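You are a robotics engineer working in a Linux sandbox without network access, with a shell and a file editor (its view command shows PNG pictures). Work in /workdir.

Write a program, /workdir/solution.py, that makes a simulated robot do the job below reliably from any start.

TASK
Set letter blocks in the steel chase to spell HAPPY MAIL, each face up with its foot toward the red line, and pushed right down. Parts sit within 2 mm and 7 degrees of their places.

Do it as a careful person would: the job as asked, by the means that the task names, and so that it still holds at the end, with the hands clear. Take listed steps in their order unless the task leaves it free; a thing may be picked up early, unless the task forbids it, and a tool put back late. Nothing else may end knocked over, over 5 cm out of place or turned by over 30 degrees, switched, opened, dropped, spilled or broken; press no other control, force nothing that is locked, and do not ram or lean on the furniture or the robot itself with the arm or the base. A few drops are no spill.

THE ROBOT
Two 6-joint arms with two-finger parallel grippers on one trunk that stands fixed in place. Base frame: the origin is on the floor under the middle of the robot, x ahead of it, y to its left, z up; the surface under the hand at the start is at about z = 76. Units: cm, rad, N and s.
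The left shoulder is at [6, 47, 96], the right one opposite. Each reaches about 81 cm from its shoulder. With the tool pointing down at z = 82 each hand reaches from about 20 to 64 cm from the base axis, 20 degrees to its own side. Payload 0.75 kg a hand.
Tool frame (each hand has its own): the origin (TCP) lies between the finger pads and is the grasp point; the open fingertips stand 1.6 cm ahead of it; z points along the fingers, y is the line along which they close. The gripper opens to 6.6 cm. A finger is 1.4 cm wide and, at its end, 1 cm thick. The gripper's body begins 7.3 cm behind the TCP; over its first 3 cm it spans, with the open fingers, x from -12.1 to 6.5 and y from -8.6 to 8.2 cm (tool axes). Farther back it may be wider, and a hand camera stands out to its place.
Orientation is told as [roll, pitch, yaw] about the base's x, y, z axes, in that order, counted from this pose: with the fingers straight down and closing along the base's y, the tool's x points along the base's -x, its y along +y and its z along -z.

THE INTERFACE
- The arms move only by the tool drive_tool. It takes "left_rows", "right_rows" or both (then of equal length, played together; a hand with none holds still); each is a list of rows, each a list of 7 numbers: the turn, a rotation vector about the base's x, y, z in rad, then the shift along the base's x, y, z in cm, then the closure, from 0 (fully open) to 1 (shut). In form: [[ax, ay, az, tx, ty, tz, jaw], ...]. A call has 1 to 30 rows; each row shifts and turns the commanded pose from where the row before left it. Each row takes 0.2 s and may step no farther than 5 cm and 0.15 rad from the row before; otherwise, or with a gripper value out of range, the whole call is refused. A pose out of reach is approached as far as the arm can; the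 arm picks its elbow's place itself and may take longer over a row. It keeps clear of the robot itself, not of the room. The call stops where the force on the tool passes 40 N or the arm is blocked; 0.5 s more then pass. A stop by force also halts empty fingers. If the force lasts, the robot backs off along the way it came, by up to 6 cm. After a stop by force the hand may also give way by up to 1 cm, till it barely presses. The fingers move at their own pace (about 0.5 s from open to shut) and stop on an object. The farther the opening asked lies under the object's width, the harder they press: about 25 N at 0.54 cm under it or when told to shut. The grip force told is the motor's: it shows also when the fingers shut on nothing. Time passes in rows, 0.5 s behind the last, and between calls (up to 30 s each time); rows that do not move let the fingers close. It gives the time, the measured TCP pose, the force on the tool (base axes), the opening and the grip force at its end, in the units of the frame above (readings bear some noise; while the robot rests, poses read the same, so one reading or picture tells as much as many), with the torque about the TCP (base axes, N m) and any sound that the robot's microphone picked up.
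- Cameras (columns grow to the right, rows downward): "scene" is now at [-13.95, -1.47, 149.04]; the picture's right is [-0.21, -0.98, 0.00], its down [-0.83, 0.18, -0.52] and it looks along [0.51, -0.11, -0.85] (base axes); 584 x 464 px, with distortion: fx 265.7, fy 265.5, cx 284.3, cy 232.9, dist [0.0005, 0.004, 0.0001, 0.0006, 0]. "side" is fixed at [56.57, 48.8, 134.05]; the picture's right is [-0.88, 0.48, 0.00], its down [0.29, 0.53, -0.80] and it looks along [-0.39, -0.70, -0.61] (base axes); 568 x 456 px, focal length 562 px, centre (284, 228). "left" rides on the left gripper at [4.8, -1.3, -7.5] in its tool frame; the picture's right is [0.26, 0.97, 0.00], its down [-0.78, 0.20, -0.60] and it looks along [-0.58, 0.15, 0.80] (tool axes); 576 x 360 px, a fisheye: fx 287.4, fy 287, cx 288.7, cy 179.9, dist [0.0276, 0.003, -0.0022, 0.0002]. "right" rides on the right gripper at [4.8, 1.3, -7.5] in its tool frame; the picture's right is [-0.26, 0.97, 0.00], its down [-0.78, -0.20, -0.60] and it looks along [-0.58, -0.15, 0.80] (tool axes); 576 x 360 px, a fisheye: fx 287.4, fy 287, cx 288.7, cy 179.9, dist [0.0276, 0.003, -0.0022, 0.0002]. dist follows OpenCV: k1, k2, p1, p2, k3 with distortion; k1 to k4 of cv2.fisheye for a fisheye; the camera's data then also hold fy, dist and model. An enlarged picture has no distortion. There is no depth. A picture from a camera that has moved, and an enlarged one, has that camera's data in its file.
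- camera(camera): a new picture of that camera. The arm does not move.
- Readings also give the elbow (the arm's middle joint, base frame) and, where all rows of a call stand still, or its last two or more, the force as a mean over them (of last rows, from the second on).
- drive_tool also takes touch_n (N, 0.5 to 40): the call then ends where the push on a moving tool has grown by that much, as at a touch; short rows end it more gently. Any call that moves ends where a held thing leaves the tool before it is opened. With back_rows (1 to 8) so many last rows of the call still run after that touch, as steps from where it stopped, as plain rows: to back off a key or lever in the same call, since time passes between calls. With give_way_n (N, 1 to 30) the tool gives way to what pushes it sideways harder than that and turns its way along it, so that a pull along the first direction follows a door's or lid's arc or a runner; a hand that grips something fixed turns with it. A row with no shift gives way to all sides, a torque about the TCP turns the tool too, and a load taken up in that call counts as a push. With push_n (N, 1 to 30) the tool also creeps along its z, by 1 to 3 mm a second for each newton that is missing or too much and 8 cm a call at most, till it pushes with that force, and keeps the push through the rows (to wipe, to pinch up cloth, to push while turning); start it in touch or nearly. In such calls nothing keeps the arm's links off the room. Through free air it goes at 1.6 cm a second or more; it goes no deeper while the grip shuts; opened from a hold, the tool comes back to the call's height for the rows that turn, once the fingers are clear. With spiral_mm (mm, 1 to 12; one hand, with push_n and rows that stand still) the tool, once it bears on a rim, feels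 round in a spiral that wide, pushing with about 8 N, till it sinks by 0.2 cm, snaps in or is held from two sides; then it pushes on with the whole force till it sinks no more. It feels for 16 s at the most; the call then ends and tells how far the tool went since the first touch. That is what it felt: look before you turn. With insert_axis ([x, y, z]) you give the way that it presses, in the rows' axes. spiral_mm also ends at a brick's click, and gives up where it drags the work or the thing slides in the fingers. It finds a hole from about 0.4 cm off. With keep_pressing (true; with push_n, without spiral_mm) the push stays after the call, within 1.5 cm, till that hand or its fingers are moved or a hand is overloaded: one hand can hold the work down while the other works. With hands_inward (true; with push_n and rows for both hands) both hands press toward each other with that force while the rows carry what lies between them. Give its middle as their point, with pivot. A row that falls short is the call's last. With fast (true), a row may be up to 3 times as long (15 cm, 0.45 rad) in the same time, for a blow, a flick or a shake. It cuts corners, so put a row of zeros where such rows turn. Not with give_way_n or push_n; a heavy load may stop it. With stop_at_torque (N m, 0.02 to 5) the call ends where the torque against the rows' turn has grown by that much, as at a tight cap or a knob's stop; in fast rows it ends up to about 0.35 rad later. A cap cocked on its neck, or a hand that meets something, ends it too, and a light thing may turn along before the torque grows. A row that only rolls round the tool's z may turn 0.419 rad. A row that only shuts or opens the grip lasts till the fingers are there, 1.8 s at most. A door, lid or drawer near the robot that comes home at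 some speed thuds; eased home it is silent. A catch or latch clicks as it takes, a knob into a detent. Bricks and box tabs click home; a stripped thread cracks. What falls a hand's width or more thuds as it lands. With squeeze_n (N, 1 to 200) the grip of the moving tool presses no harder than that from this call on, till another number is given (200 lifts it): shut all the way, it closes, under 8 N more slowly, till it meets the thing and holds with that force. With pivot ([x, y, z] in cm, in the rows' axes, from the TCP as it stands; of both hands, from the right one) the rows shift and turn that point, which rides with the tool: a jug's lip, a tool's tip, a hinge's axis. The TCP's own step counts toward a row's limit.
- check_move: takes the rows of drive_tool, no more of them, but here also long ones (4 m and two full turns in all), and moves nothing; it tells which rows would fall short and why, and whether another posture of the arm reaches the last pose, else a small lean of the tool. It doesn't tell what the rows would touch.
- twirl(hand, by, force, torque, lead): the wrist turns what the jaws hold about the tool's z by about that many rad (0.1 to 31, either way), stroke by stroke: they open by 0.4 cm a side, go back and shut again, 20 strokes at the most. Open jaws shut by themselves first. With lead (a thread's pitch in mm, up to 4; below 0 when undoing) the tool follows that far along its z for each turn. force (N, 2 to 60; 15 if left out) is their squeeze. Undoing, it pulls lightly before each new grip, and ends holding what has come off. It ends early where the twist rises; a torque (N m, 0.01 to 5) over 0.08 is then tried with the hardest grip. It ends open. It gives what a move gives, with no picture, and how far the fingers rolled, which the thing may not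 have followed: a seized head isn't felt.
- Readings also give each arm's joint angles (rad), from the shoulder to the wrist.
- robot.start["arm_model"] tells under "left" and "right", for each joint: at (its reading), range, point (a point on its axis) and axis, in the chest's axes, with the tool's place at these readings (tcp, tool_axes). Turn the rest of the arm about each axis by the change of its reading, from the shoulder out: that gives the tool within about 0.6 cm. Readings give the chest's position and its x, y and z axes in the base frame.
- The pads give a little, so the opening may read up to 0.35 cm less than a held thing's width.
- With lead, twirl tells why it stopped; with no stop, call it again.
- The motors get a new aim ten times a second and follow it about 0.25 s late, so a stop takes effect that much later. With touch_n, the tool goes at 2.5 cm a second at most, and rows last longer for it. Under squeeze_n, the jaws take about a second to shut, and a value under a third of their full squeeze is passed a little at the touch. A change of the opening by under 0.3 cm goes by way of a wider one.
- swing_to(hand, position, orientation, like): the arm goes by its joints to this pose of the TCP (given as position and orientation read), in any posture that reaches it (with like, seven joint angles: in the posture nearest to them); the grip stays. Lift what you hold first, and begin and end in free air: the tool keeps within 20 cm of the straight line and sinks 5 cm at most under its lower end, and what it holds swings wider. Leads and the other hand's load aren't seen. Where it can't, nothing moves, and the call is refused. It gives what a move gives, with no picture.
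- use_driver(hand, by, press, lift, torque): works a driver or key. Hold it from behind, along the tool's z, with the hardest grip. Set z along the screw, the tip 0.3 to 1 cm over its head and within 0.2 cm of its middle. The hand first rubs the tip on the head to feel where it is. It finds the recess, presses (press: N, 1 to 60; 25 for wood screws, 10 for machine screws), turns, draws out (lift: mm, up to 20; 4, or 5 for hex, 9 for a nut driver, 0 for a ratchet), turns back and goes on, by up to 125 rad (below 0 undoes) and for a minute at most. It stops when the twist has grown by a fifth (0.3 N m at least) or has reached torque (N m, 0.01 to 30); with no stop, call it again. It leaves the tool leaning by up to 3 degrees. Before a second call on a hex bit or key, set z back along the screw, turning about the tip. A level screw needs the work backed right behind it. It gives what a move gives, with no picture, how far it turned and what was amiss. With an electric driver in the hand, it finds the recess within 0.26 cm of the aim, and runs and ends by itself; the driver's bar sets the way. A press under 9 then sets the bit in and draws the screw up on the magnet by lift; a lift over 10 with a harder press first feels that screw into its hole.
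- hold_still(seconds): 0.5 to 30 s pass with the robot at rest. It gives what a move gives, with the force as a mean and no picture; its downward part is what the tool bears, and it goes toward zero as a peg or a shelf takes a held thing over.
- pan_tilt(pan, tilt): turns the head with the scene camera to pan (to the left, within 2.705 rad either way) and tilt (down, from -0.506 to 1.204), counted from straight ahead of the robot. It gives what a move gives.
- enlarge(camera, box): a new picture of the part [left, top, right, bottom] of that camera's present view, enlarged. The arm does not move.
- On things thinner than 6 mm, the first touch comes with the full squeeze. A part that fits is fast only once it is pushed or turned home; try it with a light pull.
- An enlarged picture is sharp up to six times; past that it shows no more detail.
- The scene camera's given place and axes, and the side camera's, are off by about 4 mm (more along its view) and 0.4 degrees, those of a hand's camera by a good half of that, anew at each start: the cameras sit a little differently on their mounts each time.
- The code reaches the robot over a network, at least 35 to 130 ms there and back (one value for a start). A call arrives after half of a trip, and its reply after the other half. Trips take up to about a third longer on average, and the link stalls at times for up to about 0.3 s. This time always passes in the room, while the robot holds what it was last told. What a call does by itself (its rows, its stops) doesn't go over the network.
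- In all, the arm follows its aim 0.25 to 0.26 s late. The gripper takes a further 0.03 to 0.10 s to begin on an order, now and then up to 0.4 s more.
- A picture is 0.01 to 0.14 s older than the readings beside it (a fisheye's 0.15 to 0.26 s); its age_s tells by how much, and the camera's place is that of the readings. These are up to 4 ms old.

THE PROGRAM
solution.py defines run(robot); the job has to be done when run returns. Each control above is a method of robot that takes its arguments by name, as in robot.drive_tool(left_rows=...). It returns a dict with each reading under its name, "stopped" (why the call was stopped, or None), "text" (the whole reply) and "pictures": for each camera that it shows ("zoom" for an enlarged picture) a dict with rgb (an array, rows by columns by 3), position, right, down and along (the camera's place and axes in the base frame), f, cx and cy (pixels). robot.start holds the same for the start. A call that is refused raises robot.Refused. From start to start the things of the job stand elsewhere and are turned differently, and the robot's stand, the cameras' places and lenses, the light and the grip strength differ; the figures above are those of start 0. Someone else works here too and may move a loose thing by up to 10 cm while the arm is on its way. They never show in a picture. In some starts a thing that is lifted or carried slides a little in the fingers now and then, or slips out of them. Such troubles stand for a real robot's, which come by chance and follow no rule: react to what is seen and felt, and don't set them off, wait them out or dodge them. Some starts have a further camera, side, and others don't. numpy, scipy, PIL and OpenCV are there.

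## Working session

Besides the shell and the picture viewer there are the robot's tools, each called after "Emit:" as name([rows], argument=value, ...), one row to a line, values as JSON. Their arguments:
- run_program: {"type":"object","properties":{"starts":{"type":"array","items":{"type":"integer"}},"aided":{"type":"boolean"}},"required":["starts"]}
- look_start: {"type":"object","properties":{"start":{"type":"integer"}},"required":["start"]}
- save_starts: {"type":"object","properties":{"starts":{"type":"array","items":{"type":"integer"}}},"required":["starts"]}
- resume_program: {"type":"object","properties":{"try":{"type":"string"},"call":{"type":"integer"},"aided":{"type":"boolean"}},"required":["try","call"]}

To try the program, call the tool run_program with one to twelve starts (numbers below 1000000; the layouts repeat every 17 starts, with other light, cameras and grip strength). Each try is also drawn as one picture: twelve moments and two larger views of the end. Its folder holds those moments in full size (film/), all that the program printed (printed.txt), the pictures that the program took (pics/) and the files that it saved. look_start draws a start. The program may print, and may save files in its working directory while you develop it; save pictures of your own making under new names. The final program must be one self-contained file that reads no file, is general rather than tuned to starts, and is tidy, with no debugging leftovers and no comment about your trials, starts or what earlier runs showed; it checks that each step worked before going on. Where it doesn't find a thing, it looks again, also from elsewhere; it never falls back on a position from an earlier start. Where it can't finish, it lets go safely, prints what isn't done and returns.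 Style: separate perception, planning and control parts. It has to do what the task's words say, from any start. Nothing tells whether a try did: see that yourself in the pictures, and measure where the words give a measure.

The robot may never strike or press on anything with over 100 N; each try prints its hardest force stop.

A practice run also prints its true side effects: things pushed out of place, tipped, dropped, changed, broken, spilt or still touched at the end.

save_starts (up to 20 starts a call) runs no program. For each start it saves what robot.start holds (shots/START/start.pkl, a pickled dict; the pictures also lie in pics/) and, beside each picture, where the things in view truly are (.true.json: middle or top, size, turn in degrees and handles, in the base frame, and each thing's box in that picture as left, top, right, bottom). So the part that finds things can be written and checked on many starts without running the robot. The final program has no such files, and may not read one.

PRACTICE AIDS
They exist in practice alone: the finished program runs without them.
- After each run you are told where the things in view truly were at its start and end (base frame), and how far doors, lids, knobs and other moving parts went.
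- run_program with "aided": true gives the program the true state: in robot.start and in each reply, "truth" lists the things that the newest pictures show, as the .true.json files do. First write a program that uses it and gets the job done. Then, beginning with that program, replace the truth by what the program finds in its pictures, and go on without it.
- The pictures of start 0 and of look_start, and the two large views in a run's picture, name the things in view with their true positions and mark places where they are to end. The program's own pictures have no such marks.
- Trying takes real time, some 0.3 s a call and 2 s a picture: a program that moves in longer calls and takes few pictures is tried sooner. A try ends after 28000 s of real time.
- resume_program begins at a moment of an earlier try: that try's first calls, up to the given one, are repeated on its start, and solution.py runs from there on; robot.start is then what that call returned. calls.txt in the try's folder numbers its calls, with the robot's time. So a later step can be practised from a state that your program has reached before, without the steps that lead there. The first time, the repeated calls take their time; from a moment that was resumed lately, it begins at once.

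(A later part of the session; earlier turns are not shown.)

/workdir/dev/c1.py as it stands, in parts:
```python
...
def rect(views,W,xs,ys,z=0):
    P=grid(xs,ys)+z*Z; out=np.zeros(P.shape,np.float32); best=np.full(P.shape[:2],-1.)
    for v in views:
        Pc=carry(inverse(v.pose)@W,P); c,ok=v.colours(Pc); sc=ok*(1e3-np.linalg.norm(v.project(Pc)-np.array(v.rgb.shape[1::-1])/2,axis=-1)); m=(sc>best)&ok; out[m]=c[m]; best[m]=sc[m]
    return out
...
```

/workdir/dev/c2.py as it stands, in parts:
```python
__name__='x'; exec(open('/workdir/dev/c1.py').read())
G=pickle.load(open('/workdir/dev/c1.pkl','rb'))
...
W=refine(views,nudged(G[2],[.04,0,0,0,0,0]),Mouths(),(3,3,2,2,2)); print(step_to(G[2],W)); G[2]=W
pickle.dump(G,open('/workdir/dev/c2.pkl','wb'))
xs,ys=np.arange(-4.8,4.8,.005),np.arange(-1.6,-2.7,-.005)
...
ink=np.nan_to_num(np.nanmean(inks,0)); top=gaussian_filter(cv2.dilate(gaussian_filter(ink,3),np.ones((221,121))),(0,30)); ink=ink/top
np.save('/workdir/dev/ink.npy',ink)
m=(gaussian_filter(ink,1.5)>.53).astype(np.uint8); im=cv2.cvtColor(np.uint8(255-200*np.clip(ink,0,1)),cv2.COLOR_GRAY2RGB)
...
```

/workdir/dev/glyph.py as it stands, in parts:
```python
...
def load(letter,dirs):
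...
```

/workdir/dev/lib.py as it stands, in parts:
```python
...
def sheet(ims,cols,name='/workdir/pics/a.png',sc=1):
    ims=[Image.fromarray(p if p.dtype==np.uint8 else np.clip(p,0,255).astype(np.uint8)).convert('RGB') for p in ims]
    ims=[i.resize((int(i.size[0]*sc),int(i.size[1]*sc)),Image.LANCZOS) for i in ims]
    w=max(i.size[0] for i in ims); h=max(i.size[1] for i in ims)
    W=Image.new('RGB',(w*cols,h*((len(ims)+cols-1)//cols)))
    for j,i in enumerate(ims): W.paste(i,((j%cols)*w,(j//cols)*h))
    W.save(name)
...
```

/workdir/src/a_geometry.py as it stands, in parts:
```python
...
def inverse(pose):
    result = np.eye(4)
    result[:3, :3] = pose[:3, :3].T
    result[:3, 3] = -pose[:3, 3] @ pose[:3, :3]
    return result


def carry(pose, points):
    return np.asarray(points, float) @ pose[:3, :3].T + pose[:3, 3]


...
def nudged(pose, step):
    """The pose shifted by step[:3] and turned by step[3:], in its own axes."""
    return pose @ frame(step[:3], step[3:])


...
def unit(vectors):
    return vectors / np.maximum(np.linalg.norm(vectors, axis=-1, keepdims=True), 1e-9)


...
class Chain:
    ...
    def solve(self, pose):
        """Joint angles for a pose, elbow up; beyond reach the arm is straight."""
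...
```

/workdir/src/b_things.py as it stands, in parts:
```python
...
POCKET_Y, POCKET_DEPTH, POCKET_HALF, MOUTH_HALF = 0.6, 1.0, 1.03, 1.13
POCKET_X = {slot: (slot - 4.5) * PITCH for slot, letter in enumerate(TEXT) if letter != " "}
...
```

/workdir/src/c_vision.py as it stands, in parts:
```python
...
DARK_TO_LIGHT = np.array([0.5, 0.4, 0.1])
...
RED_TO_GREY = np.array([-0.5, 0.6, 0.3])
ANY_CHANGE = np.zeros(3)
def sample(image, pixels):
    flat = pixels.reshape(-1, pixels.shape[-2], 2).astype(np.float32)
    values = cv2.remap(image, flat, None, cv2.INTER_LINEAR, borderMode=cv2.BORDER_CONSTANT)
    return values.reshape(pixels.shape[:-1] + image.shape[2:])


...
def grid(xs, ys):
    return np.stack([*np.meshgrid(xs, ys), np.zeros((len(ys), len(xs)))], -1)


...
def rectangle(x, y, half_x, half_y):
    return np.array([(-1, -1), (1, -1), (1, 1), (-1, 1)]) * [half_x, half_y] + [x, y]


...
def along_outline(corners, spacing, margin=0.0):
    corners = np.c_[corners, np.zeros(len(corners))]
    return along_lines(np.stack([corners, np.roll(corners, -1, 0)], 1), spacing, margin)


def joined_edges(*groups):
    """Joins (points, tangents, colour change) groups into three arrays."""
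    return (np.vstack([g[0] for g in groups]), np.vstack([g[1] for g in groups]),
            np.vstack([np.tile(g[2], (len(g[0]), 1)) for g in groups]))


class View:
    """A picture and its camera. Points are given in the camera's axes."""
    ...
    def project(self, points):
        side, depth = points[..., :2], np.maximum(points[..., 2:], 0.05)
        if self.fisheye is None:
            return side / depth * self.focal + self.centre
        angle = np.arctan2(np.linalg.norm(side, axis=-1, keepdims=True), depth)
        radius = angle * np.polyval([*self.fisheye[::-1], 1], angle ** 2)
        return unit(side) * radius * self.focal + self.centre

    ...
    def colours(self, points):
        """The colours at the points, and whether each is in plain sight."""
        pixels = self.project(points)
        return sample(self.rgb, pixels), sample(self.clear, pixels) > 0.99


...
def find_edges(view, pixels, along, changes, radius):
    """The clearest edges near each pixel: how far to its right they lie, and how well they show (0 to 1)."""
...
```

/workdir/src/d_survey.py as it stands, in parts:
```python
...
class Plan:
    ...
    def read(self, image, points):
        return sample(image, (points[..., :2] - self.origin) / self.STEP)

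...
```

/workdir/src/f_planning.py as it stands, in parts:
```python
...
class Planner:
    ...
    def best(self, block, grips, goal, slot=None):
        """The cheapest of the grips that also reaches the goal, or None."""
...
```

View /workdir/pics/a.png

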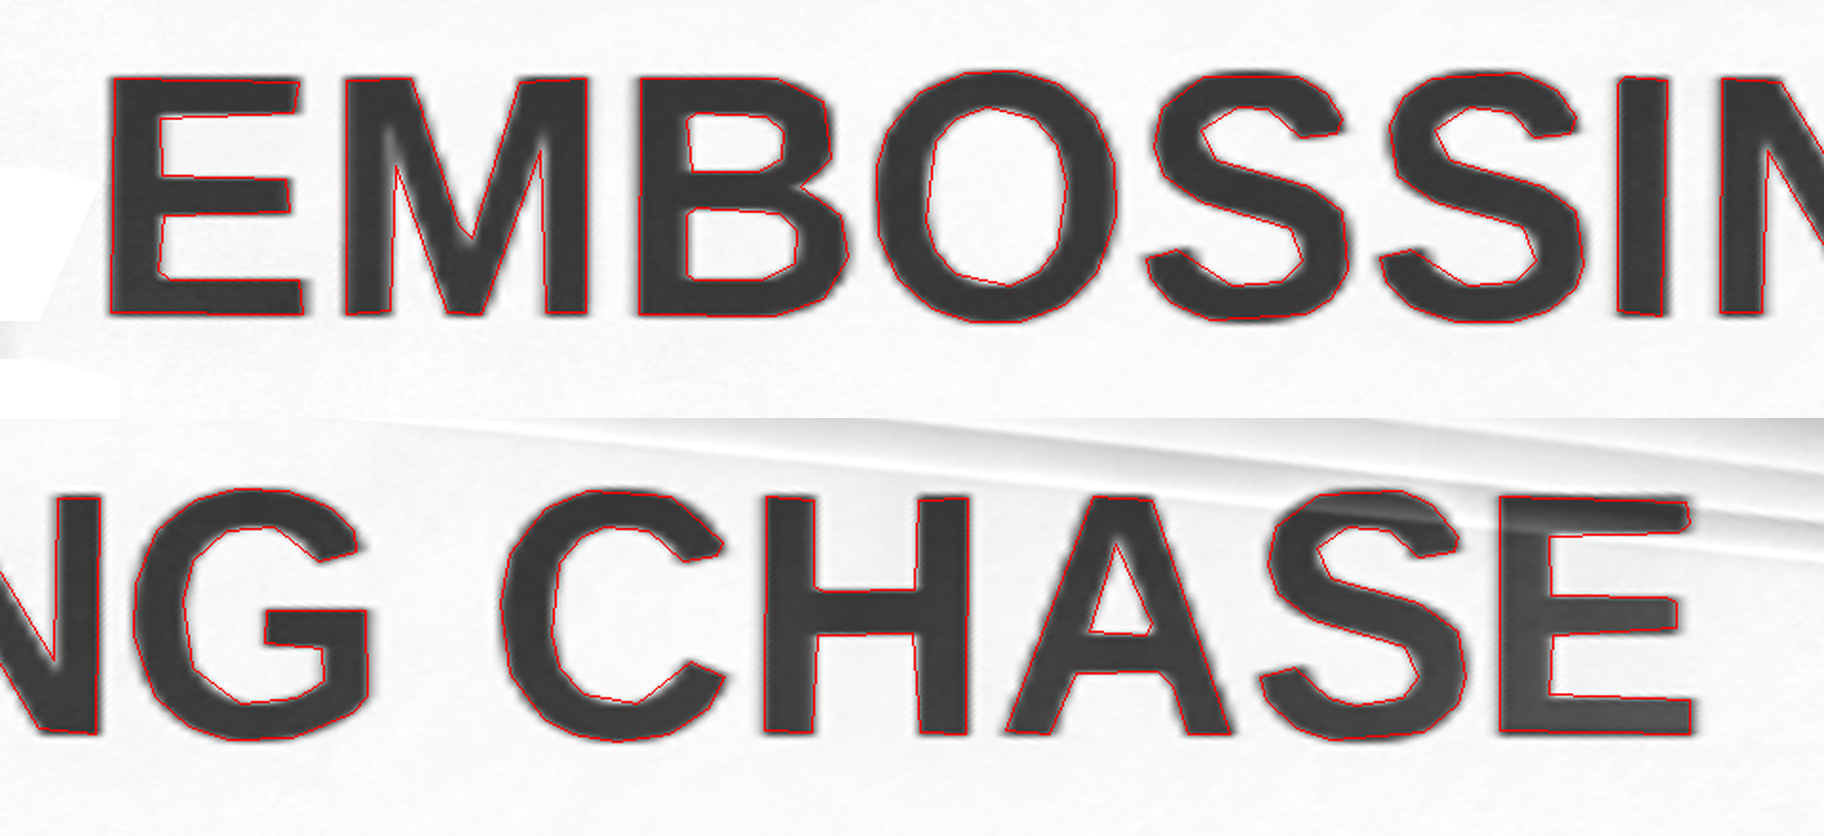

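```bash
cd /workdir && cat > dev/c3.py <<'E'
__name__='x'; exec(open('/workdir/dev/c1.py').read())
G=pickle.load(open('/workdir/dev/c2.pkl','rb'))
ink=np.load('/workdir/dev/ink.npy'); xs,ys=np.arange(-4.8,4.8,.005),np.arange(-1.6,-2.7,-.005)
big=cv2.resize(gaussian_filter(ink,1.5).astype(np.float32),None,fx=3,fy=3,interpolation=cv2.INTER_LINEAR)
cs,h=cv2.findContours((big>.53).astype(np.uint8),cv2.RETR_CCOMP,cv2.CHAIN_APPROX_NONE)
loops=[]
for c,k in zip(cs,h[0]):
    a=cv2.approxPolyDP(c,5,True)[:,0]; p=np.c_[-4.8+(a[:,0]-1)/3*.005,-1.6-(a[:,1]-1)/3*.005].astype(np.float32)
    loops.append(p if (cv2.contourArea(p,oriented=True)>0)==(k[3]<0) else p[::-1])
PP,PT=(np.vstack(x) for x in zip(*[along_outline(l,.08) for l in loops]))
names='px psx py psy ly lw ll mouth rx ryn ryf rz'.split(); val=np.array([0,1,0,1,-1.2,.067,12.42,1.13,13.75,2.9,2.9,0.]); v0=val.copy()
def edges(val,eye):
    p=dict(zip(names,val))
    m=[(a*[p['mouth'],p['mouth'],1]+[x,POCKET_Y,0],t) for x in POCKET_X.values() for a,t in [along_outline(rectangle(0,0,1,1),.2,.2)]]
    l,lt=along_outline(rectangle(0,0,12.42,.067),.15); l=l*[p['ll']/12.42,p['lw']/.067,1]+[0,p['ly'],0]
    e=np.where(abs(lt[:,1])>.5)[0]; l,lt=np.vstack([l]+[l[e]]*4),np.vstack([lt]+[lt[e]]*4)
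    r,rt=along_outline(rectangle(0,0,13.75,2.9),.25,.3); r=r*np.c_[np.full(len(r),p['rx']/13.75),np.where(r[:,1]<0,p['ryn'],p['ryf'])/2.9,np.ones(len(r))]-p['rz']*Z
    g=[((PP-[0,-2.11,0])*[p['psx'],p['psy'],1]+[p['px'],p['py']-2.11,0],PT,DARK_TO_LIGHT),(l,lt,RED_TO_GREY),(np.vstack([a for a,t in m]),np.vstack([t for a,t in m]),ANY_CHANGE),(r,rt,ANY_CHANGE)]
    return (*joined_edges(*g),np.concatenate([np.full(len(x[0]),i) for i,x in enumerate(g)]))
sets=[[[View(p) for p in pics[1:]],W] for (_,pics),W in zip(S,G)]
def align(views,W,val):
    # coarse start: the print along x
    P=grid(xs[::6],ys[::6]); t=ink[::6,::6]; best=(-1,0)
    for dx in np.arange(-.6,.6,.02):
        im=rect(views,W,xs[::6]+dx,ys[::6]).mean(-1); ok=im>0
        if ok.mean()>.1: best=max(best,(np.corrcoef(-im[ok],t[ok])[0,1],dx))
    print('align',best); return best[1]
from scipy.optimize import least_squares
for s in sets:
    dx=align(*s,val)
    if abs(dx)>.03:
        A=np.array([[x,y,0] for x in(-2,4) for y in(-2.9,2.9)]+[[12.42,-1.2,0],[12.42,2.9,0]]); B=A.copy(); B[:4,0]+=dx*np.array([1,1,.85,.85])
        cam=s[0][0].pose[:3,3]; tgt=unit(carry(s[1],B)-cam)
        s[1]=nudged(s[1],least_squares(lambda d:(unit(carry(nudged(s[1],d),A)-cam)-tgt).ravel(),np.zeros(6)).x)
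for it,r in enumerate((6,5,4,4,3,3,3,2,2,2,2,2)):
    H=np.diag(np.full(len(val),1e3 if it>2 else 1e10)); b=-H@(val-v0); keep=[]; st=[]
    for views,W in sets:
        A=np.diag([1.]*3+[100]*3); B=np.zeros((6,len(val))); c=np.zeros(6)
        for v in views:
            pose=inverse(v.pose)@W; eye=inverse(pose)[:3,3]; P,T,C,K=edges(val,eye); u=v.project(carry(pose,P)); m=sample(v.clear,u)>.99
            if m.sum()<3: continue
            P,T,C,K,u=P[m],T[m],C[m],K[m],u[m]; al=unit(v.project(carry(pose,P+.01*T))-u); o,q=find_edges(v,u,al,C,r); o,q=o[:,0],q[:,0]; n=al[:,::-1]*[-1,1]
            J=(np.stack([v.project(carry(nudged(pose,1e-4*a),P))-u for a in np.eye(6)],1)*n[:,None]).sum(-1)/1e-4
            E=np.stack([((v.project(carry(pose,edges(val+1e-5*a,eye)[0][m]))-u)*n).sum(1)/1e-5 for a in np.eye(len(val))],1)
            w=q/(1+(o/(r/3))**2)*np.array([1,1,.3,.3])[K]; A+=J.T@(J*w[:,None]); B+=J.T@(E*w[:,None]); c+=J.T@(w*o); H+=E.T@(E*w[:,None]); b+=E.T@(w*o); st.append(np.c_[K,o,q])
        H-=B.T@np.linalg.solve(A,B); b-=B.T@np.linalg.solve(A,c); keep.append((A,B,c))
    x=np.linalg.solve(H,b); val+=x; st=np.vstack(st)
    for s,(A,B,c) in zip(sets,keep): s[1]=nudged(s[1],np.linalg.solve(A,c-B@x))
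    print(dict(zip(names,val.round(3).tolist())),[np.median(abs(st[(st[:,0]==k)&(st[:,2]>.2),1])) for k in range(4)])
pickle.dump(([s[1] for s in sets],val,loops),open('/workdir/dev/c3.pkl','wb'))
sheet([255*(rect(views,W,np.arange(-14.2,14.2,.016),np.arange(3.3,-3.3,-.016))/255)**.7 for views,W in sets],1)
E
python3 dev/c3.py
```

```text
align (np.float64(0.9745996417176359), np.float64(-0.09999999999999953))
align (-1, 0)
align (np.float64(0.9788732335305516), np.float64(5.551115123125783e-16))
align (np.float64(0.7843435949994605), np.float64(-0.2999999999999997))
{'px': -0.0, 'psx': 1.0, 'py': -0.0, 'psy': 1.0, 'ly': -1.2, 'lw': 0.067, 'll': 12.42, 'mouth': 1.13, 'rx': 13.75, 'ryn': 2.9, 'ryf': 2.9, 'rz': 0.0} [np.float64(0.5), np.float64(0.25), np.float64(2.0), np.float64(1.0)]
{'px': -0.0, 'psx': 1.0, 'py': -0.0, 'psy': 1.0, 'ly': -1.2, 'lw': 0.067, 'll': 12.42, 'mouth': 1.13, 'rx': 13.75, 'ryn': 2.9, 'ryf': 2.9, 'rz': 0.0} [np.float64(0.25), np.float64(0.0), np.float64(1.5), np.float64(0.75)]
{'px': 0.0, 'psx': 1.0, 'py': 0.0, 'psy': 1.0, 'ly': -1.2, 'lw': 0.067, 'll': 12.42, 'mouth': 1.13, 'rx': 13.75, 'ryn': 2.9, 'ryf': 2.9, 'rz': 0.0} [np.float64(0.25), np.float64(0.0), np.float64(1.25), np.float64(0.75)]
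{'px': -0.002, 'psx': 1.0, 'py': 0.009, 'psy': 1.008, 'ly': -1.192, 'lw': 0.067, 'll': 12.404, 'mouth': 1.121, 'rx': 13.74, 'ryn': 2.871, 'ryf': 2.898, 'rz': -0.003} [np.float64(0.25), np.float64(0.0), np.float64(1.25), np.float64(0.75)]
{'px': -0.002, 'psx': 1.0, 'py': 0.011, 'psy': 1.01, 'ly': -1.189, 'lw': 0.067, 'll': 12.405, 'mouth': 1.119, 'rx': 13.739, 'ryn': 2.867, 'ryf': 2.897, 'rz': -0.004} [np.float64(0.25), np.float64(0.0), np.float64(0.75), np.float64(0.25)]
{'px': -0.002, 'psx': 1.0, 'py': 0.013, 'psy': 1.01, 'ly': -1.187, 'lw': 0.067, 'll': 12.407, 'mouth': 1.117, 'rx': 13.742, 'ryn': 2.865, 'ryf': 2.898, 'rz': -0.003} [np.float64(0.25), np.float64(0.0), np.float64(0.75), np.float64(0.25)]
{'px': -0.003, 'psx': 1.001, 'py': 0.014, 'psy': 1.01, 'ly': -1.186, 'lw': 0.067, 'll': 12.408, 'mouth': 1.116, 'rx': 13.744, 'ryn': 2.864, 'ryf': 2.9, 'rz': -0.003} [np.float64(0.25), np.float64(0.0), np.float64(0.75), np.float64(0.25)]
{'px': -0.004, 'psx': 1.001, 'py': 0.014, 'psy': 1.011, 'ly': -1.186, 'lw': 0.067, 'll': 12.408, 'mouth': 1.117, 'rx': 13.744, 'ryn': 2.865, 'ryf': 2.901, 'rz': -0.004} [np.float64(0.25), np.float64(0.0), np.float64(0.5), np.float64(0.25)]
{'px': -0.005, 'psx': 1.001, 'py': 0.014, 'psy': 1.011, 'ly': -1.186, 'lw': 0.067, 'll': 12.409, 'mouth': 1.117, 'rx': 13.745, 'ryn': 2.864, 'ryf': 2.901, 'rz': -0.004} [np.float64(0.25), np.float64(0.0), np.float64(0.5), np.float64(0.25)]
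{'px': -0.006, 'psx': 1.001, 'py': 0.014, 'psy': 1.011, 'ly': -1.185, 'lw': 0.067, 'll': 12.409, 'mouth': 1.117, 'rx': 13.745, 'ryn': 2.864, 'ryf': 2.901, 'rz': -0.004} [np.float64(0.25), np.float64(0.0), np.float64(0.5), np.float64(0.25)]
{'px': -0.006, 'psx': 1.001, 'py': 0.014, 'psy': 1.011, 'ly': -1.185, 'lw': 0.067, 'll': 12.409, 'mouth': 1.117, 'rx': 13.746, 'ryn': 2.865, 'ryf': 2.901, 'rz': -0.004} [np.float64(0.25), np.float64(0.0), np.float64(0.5), np.float64(0.25)]
{'px': -0.006, 'psx': 1.001, 'py': 0.014, 'psy': 1.011, 'ly': -1.186, 'lw': 0.067, 'll': 12.409, 'mouth': 1.118, 'rx': 13.746, 'ryn': 2.865, 'ryf': 2.901, 'rz': -0.004} [np.float64(0.25), np.float64(0.0), np.float64(0.5), np.float64(0.25)]
```

View /workdir/pics/a.png

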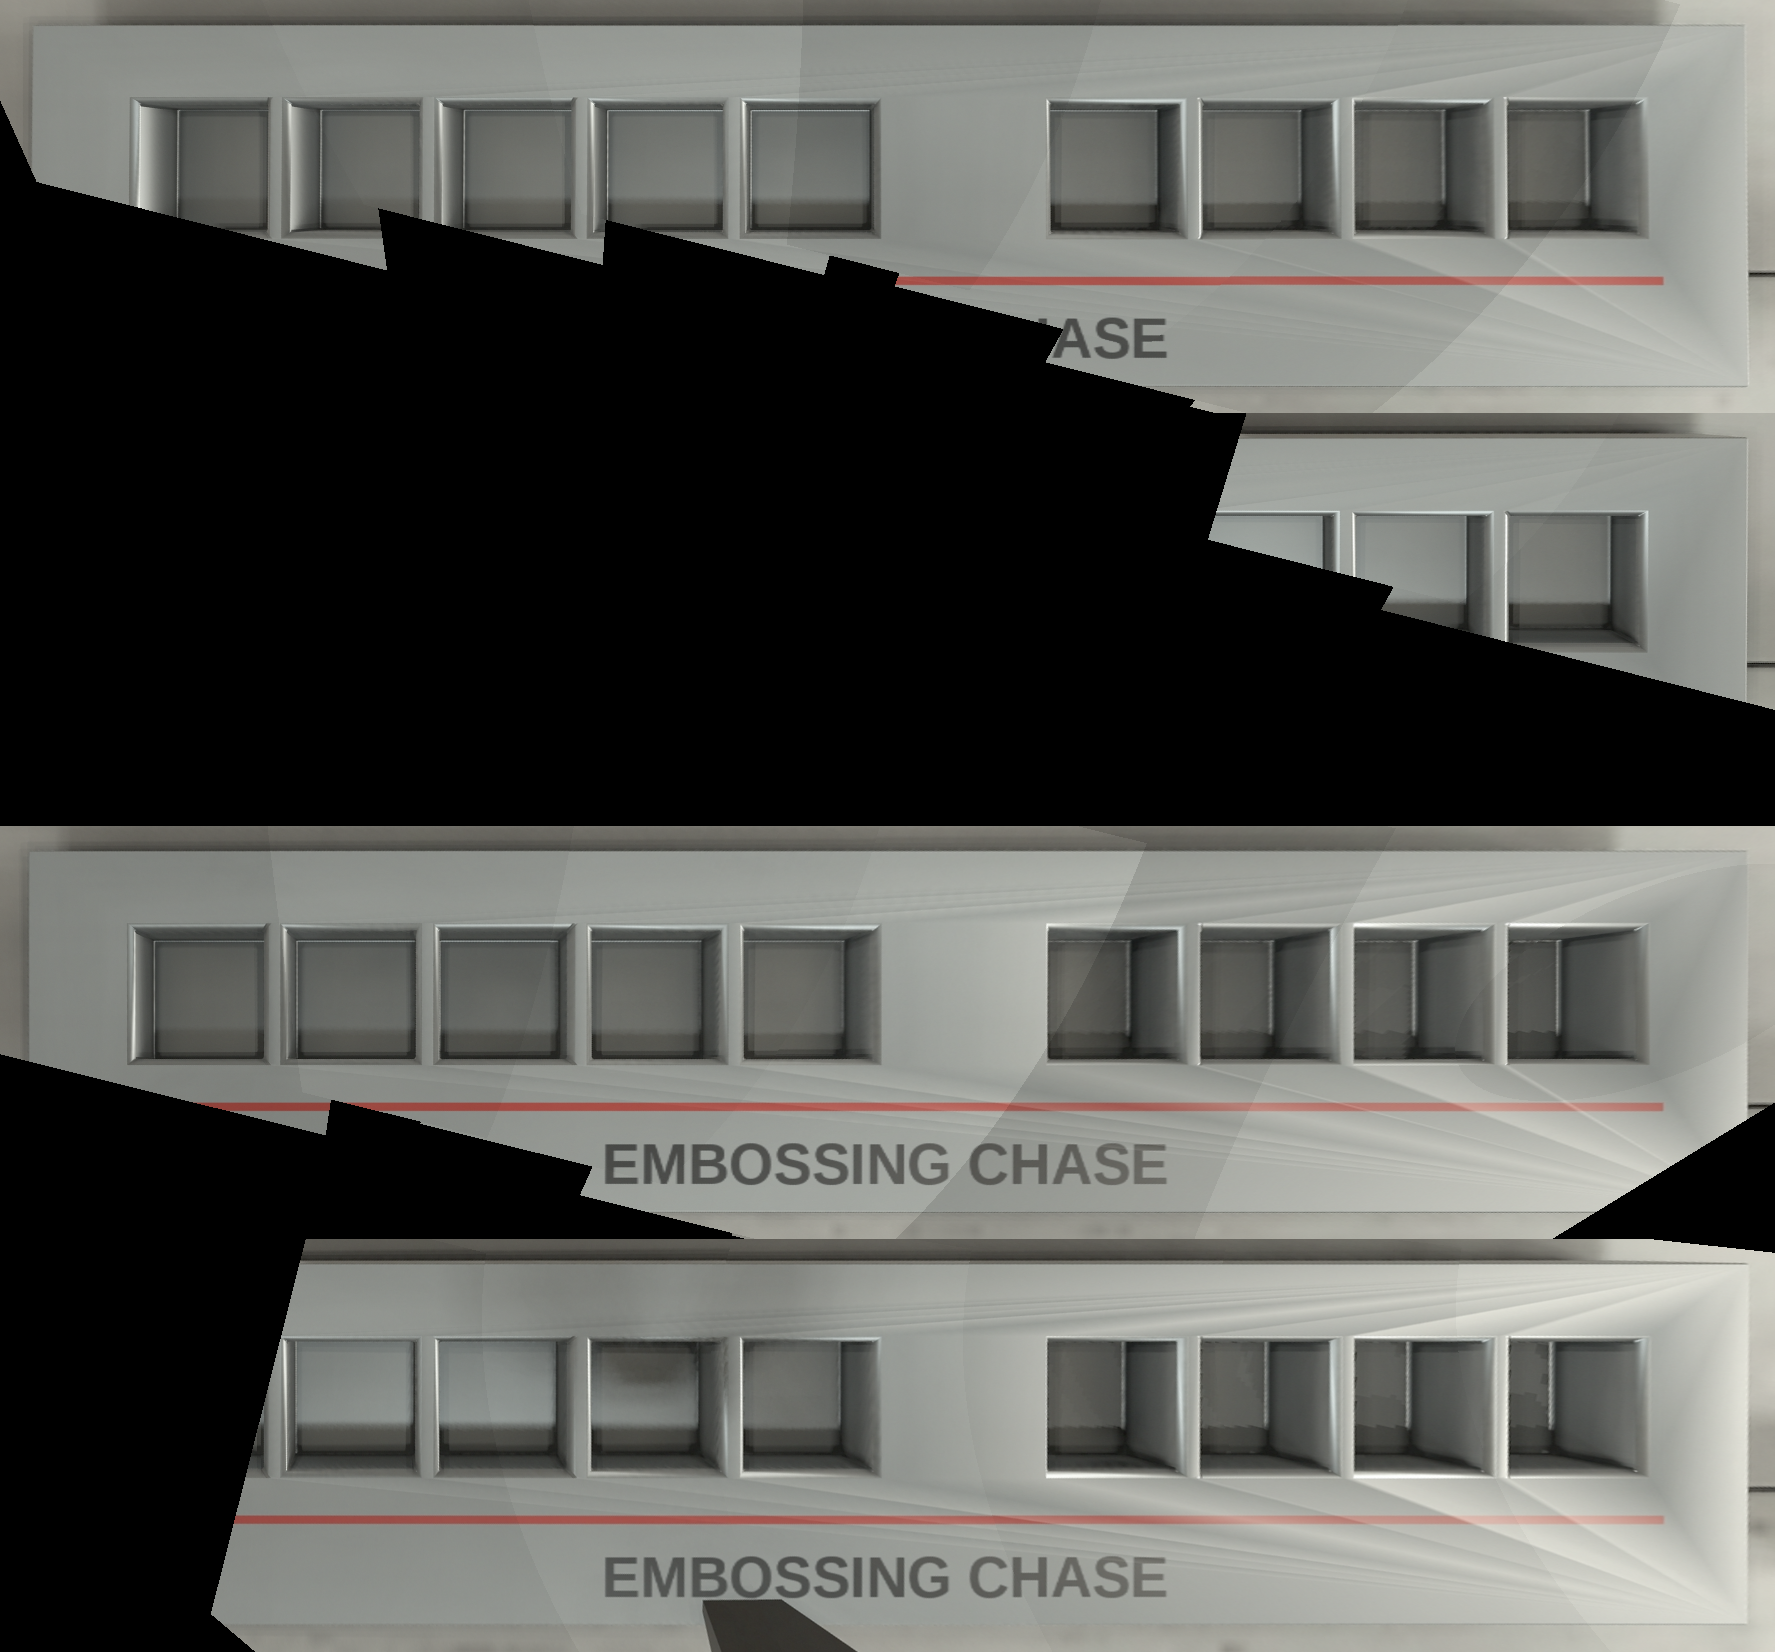

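```bash
cd /workdir && cat > dev/c4.py <<'E'
__name__='x'; exec(open('/workdir/dev/c1.py').read())
G,val,loops=pickle.load(open('/workdir/dev/c3.pkl','rb'))
rows=[]; t=np.arange(.55,1.3,.0015)
for k,((_,pics),W) in enumerate(zip(S,G)):
    if k==1: continue
    for v in [View(p) for p in pics[1:]]:
        pose=inverse(v.pose)@W; eye=inverse(pose)[:3,3]
        for x in POCKET_X.values():
            for d in (X,-X,Y,-Y):
                c=np.array([x,POCKET_Y,0]); P=c+t[:,None]*d+np.linspace(-.3,.3,9)[:,None,None]*np.cross(d,Z); col,ok=v.colours(carry(pose,P))
                px=np.linalg.norm(np.diff(v.project(carry(pose,np.array([c+d,c+1.1*d]))),axis=0))
                if ok.all() and px>5: rows.append((abs(d[0]),(eye-c-1.1*d)@d/eye[2],col.mean((0,2))))
ims=[]
for ax in (1,0):
    R=sorted([r for r in rows if r[0]==ax],key=lambda r:r[1]); im=np.zeros((900,len(t),3),np.uint8); sl=np.linspace(-1,1.3,900)
    for i,s in enumerate(sl):
        r=min(R,key=lambda r:abs(r[1]-s)); 
        if abs(r[1]-s)<.05: p=r[2]/r[2][-20:].mean(); im[i]=np.clip((p-.3)*230,0,255)[:,None]
    for h,dep,col in((1.12,0,(255,0,0)),(1.03,.09,(0,255,0)),(1.03,.9,(0,128,255))):
        for i in range(0,900,6):
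            j=int((h+dep*sl[i]-.55)/.0015)
            if 0<=j<len(t): im[i:i+2,j]=col
    ims.append(im)
sheet(ims,2,sc=1.4)
E
python3 dev/c4.py
```

```text
(no output)
```

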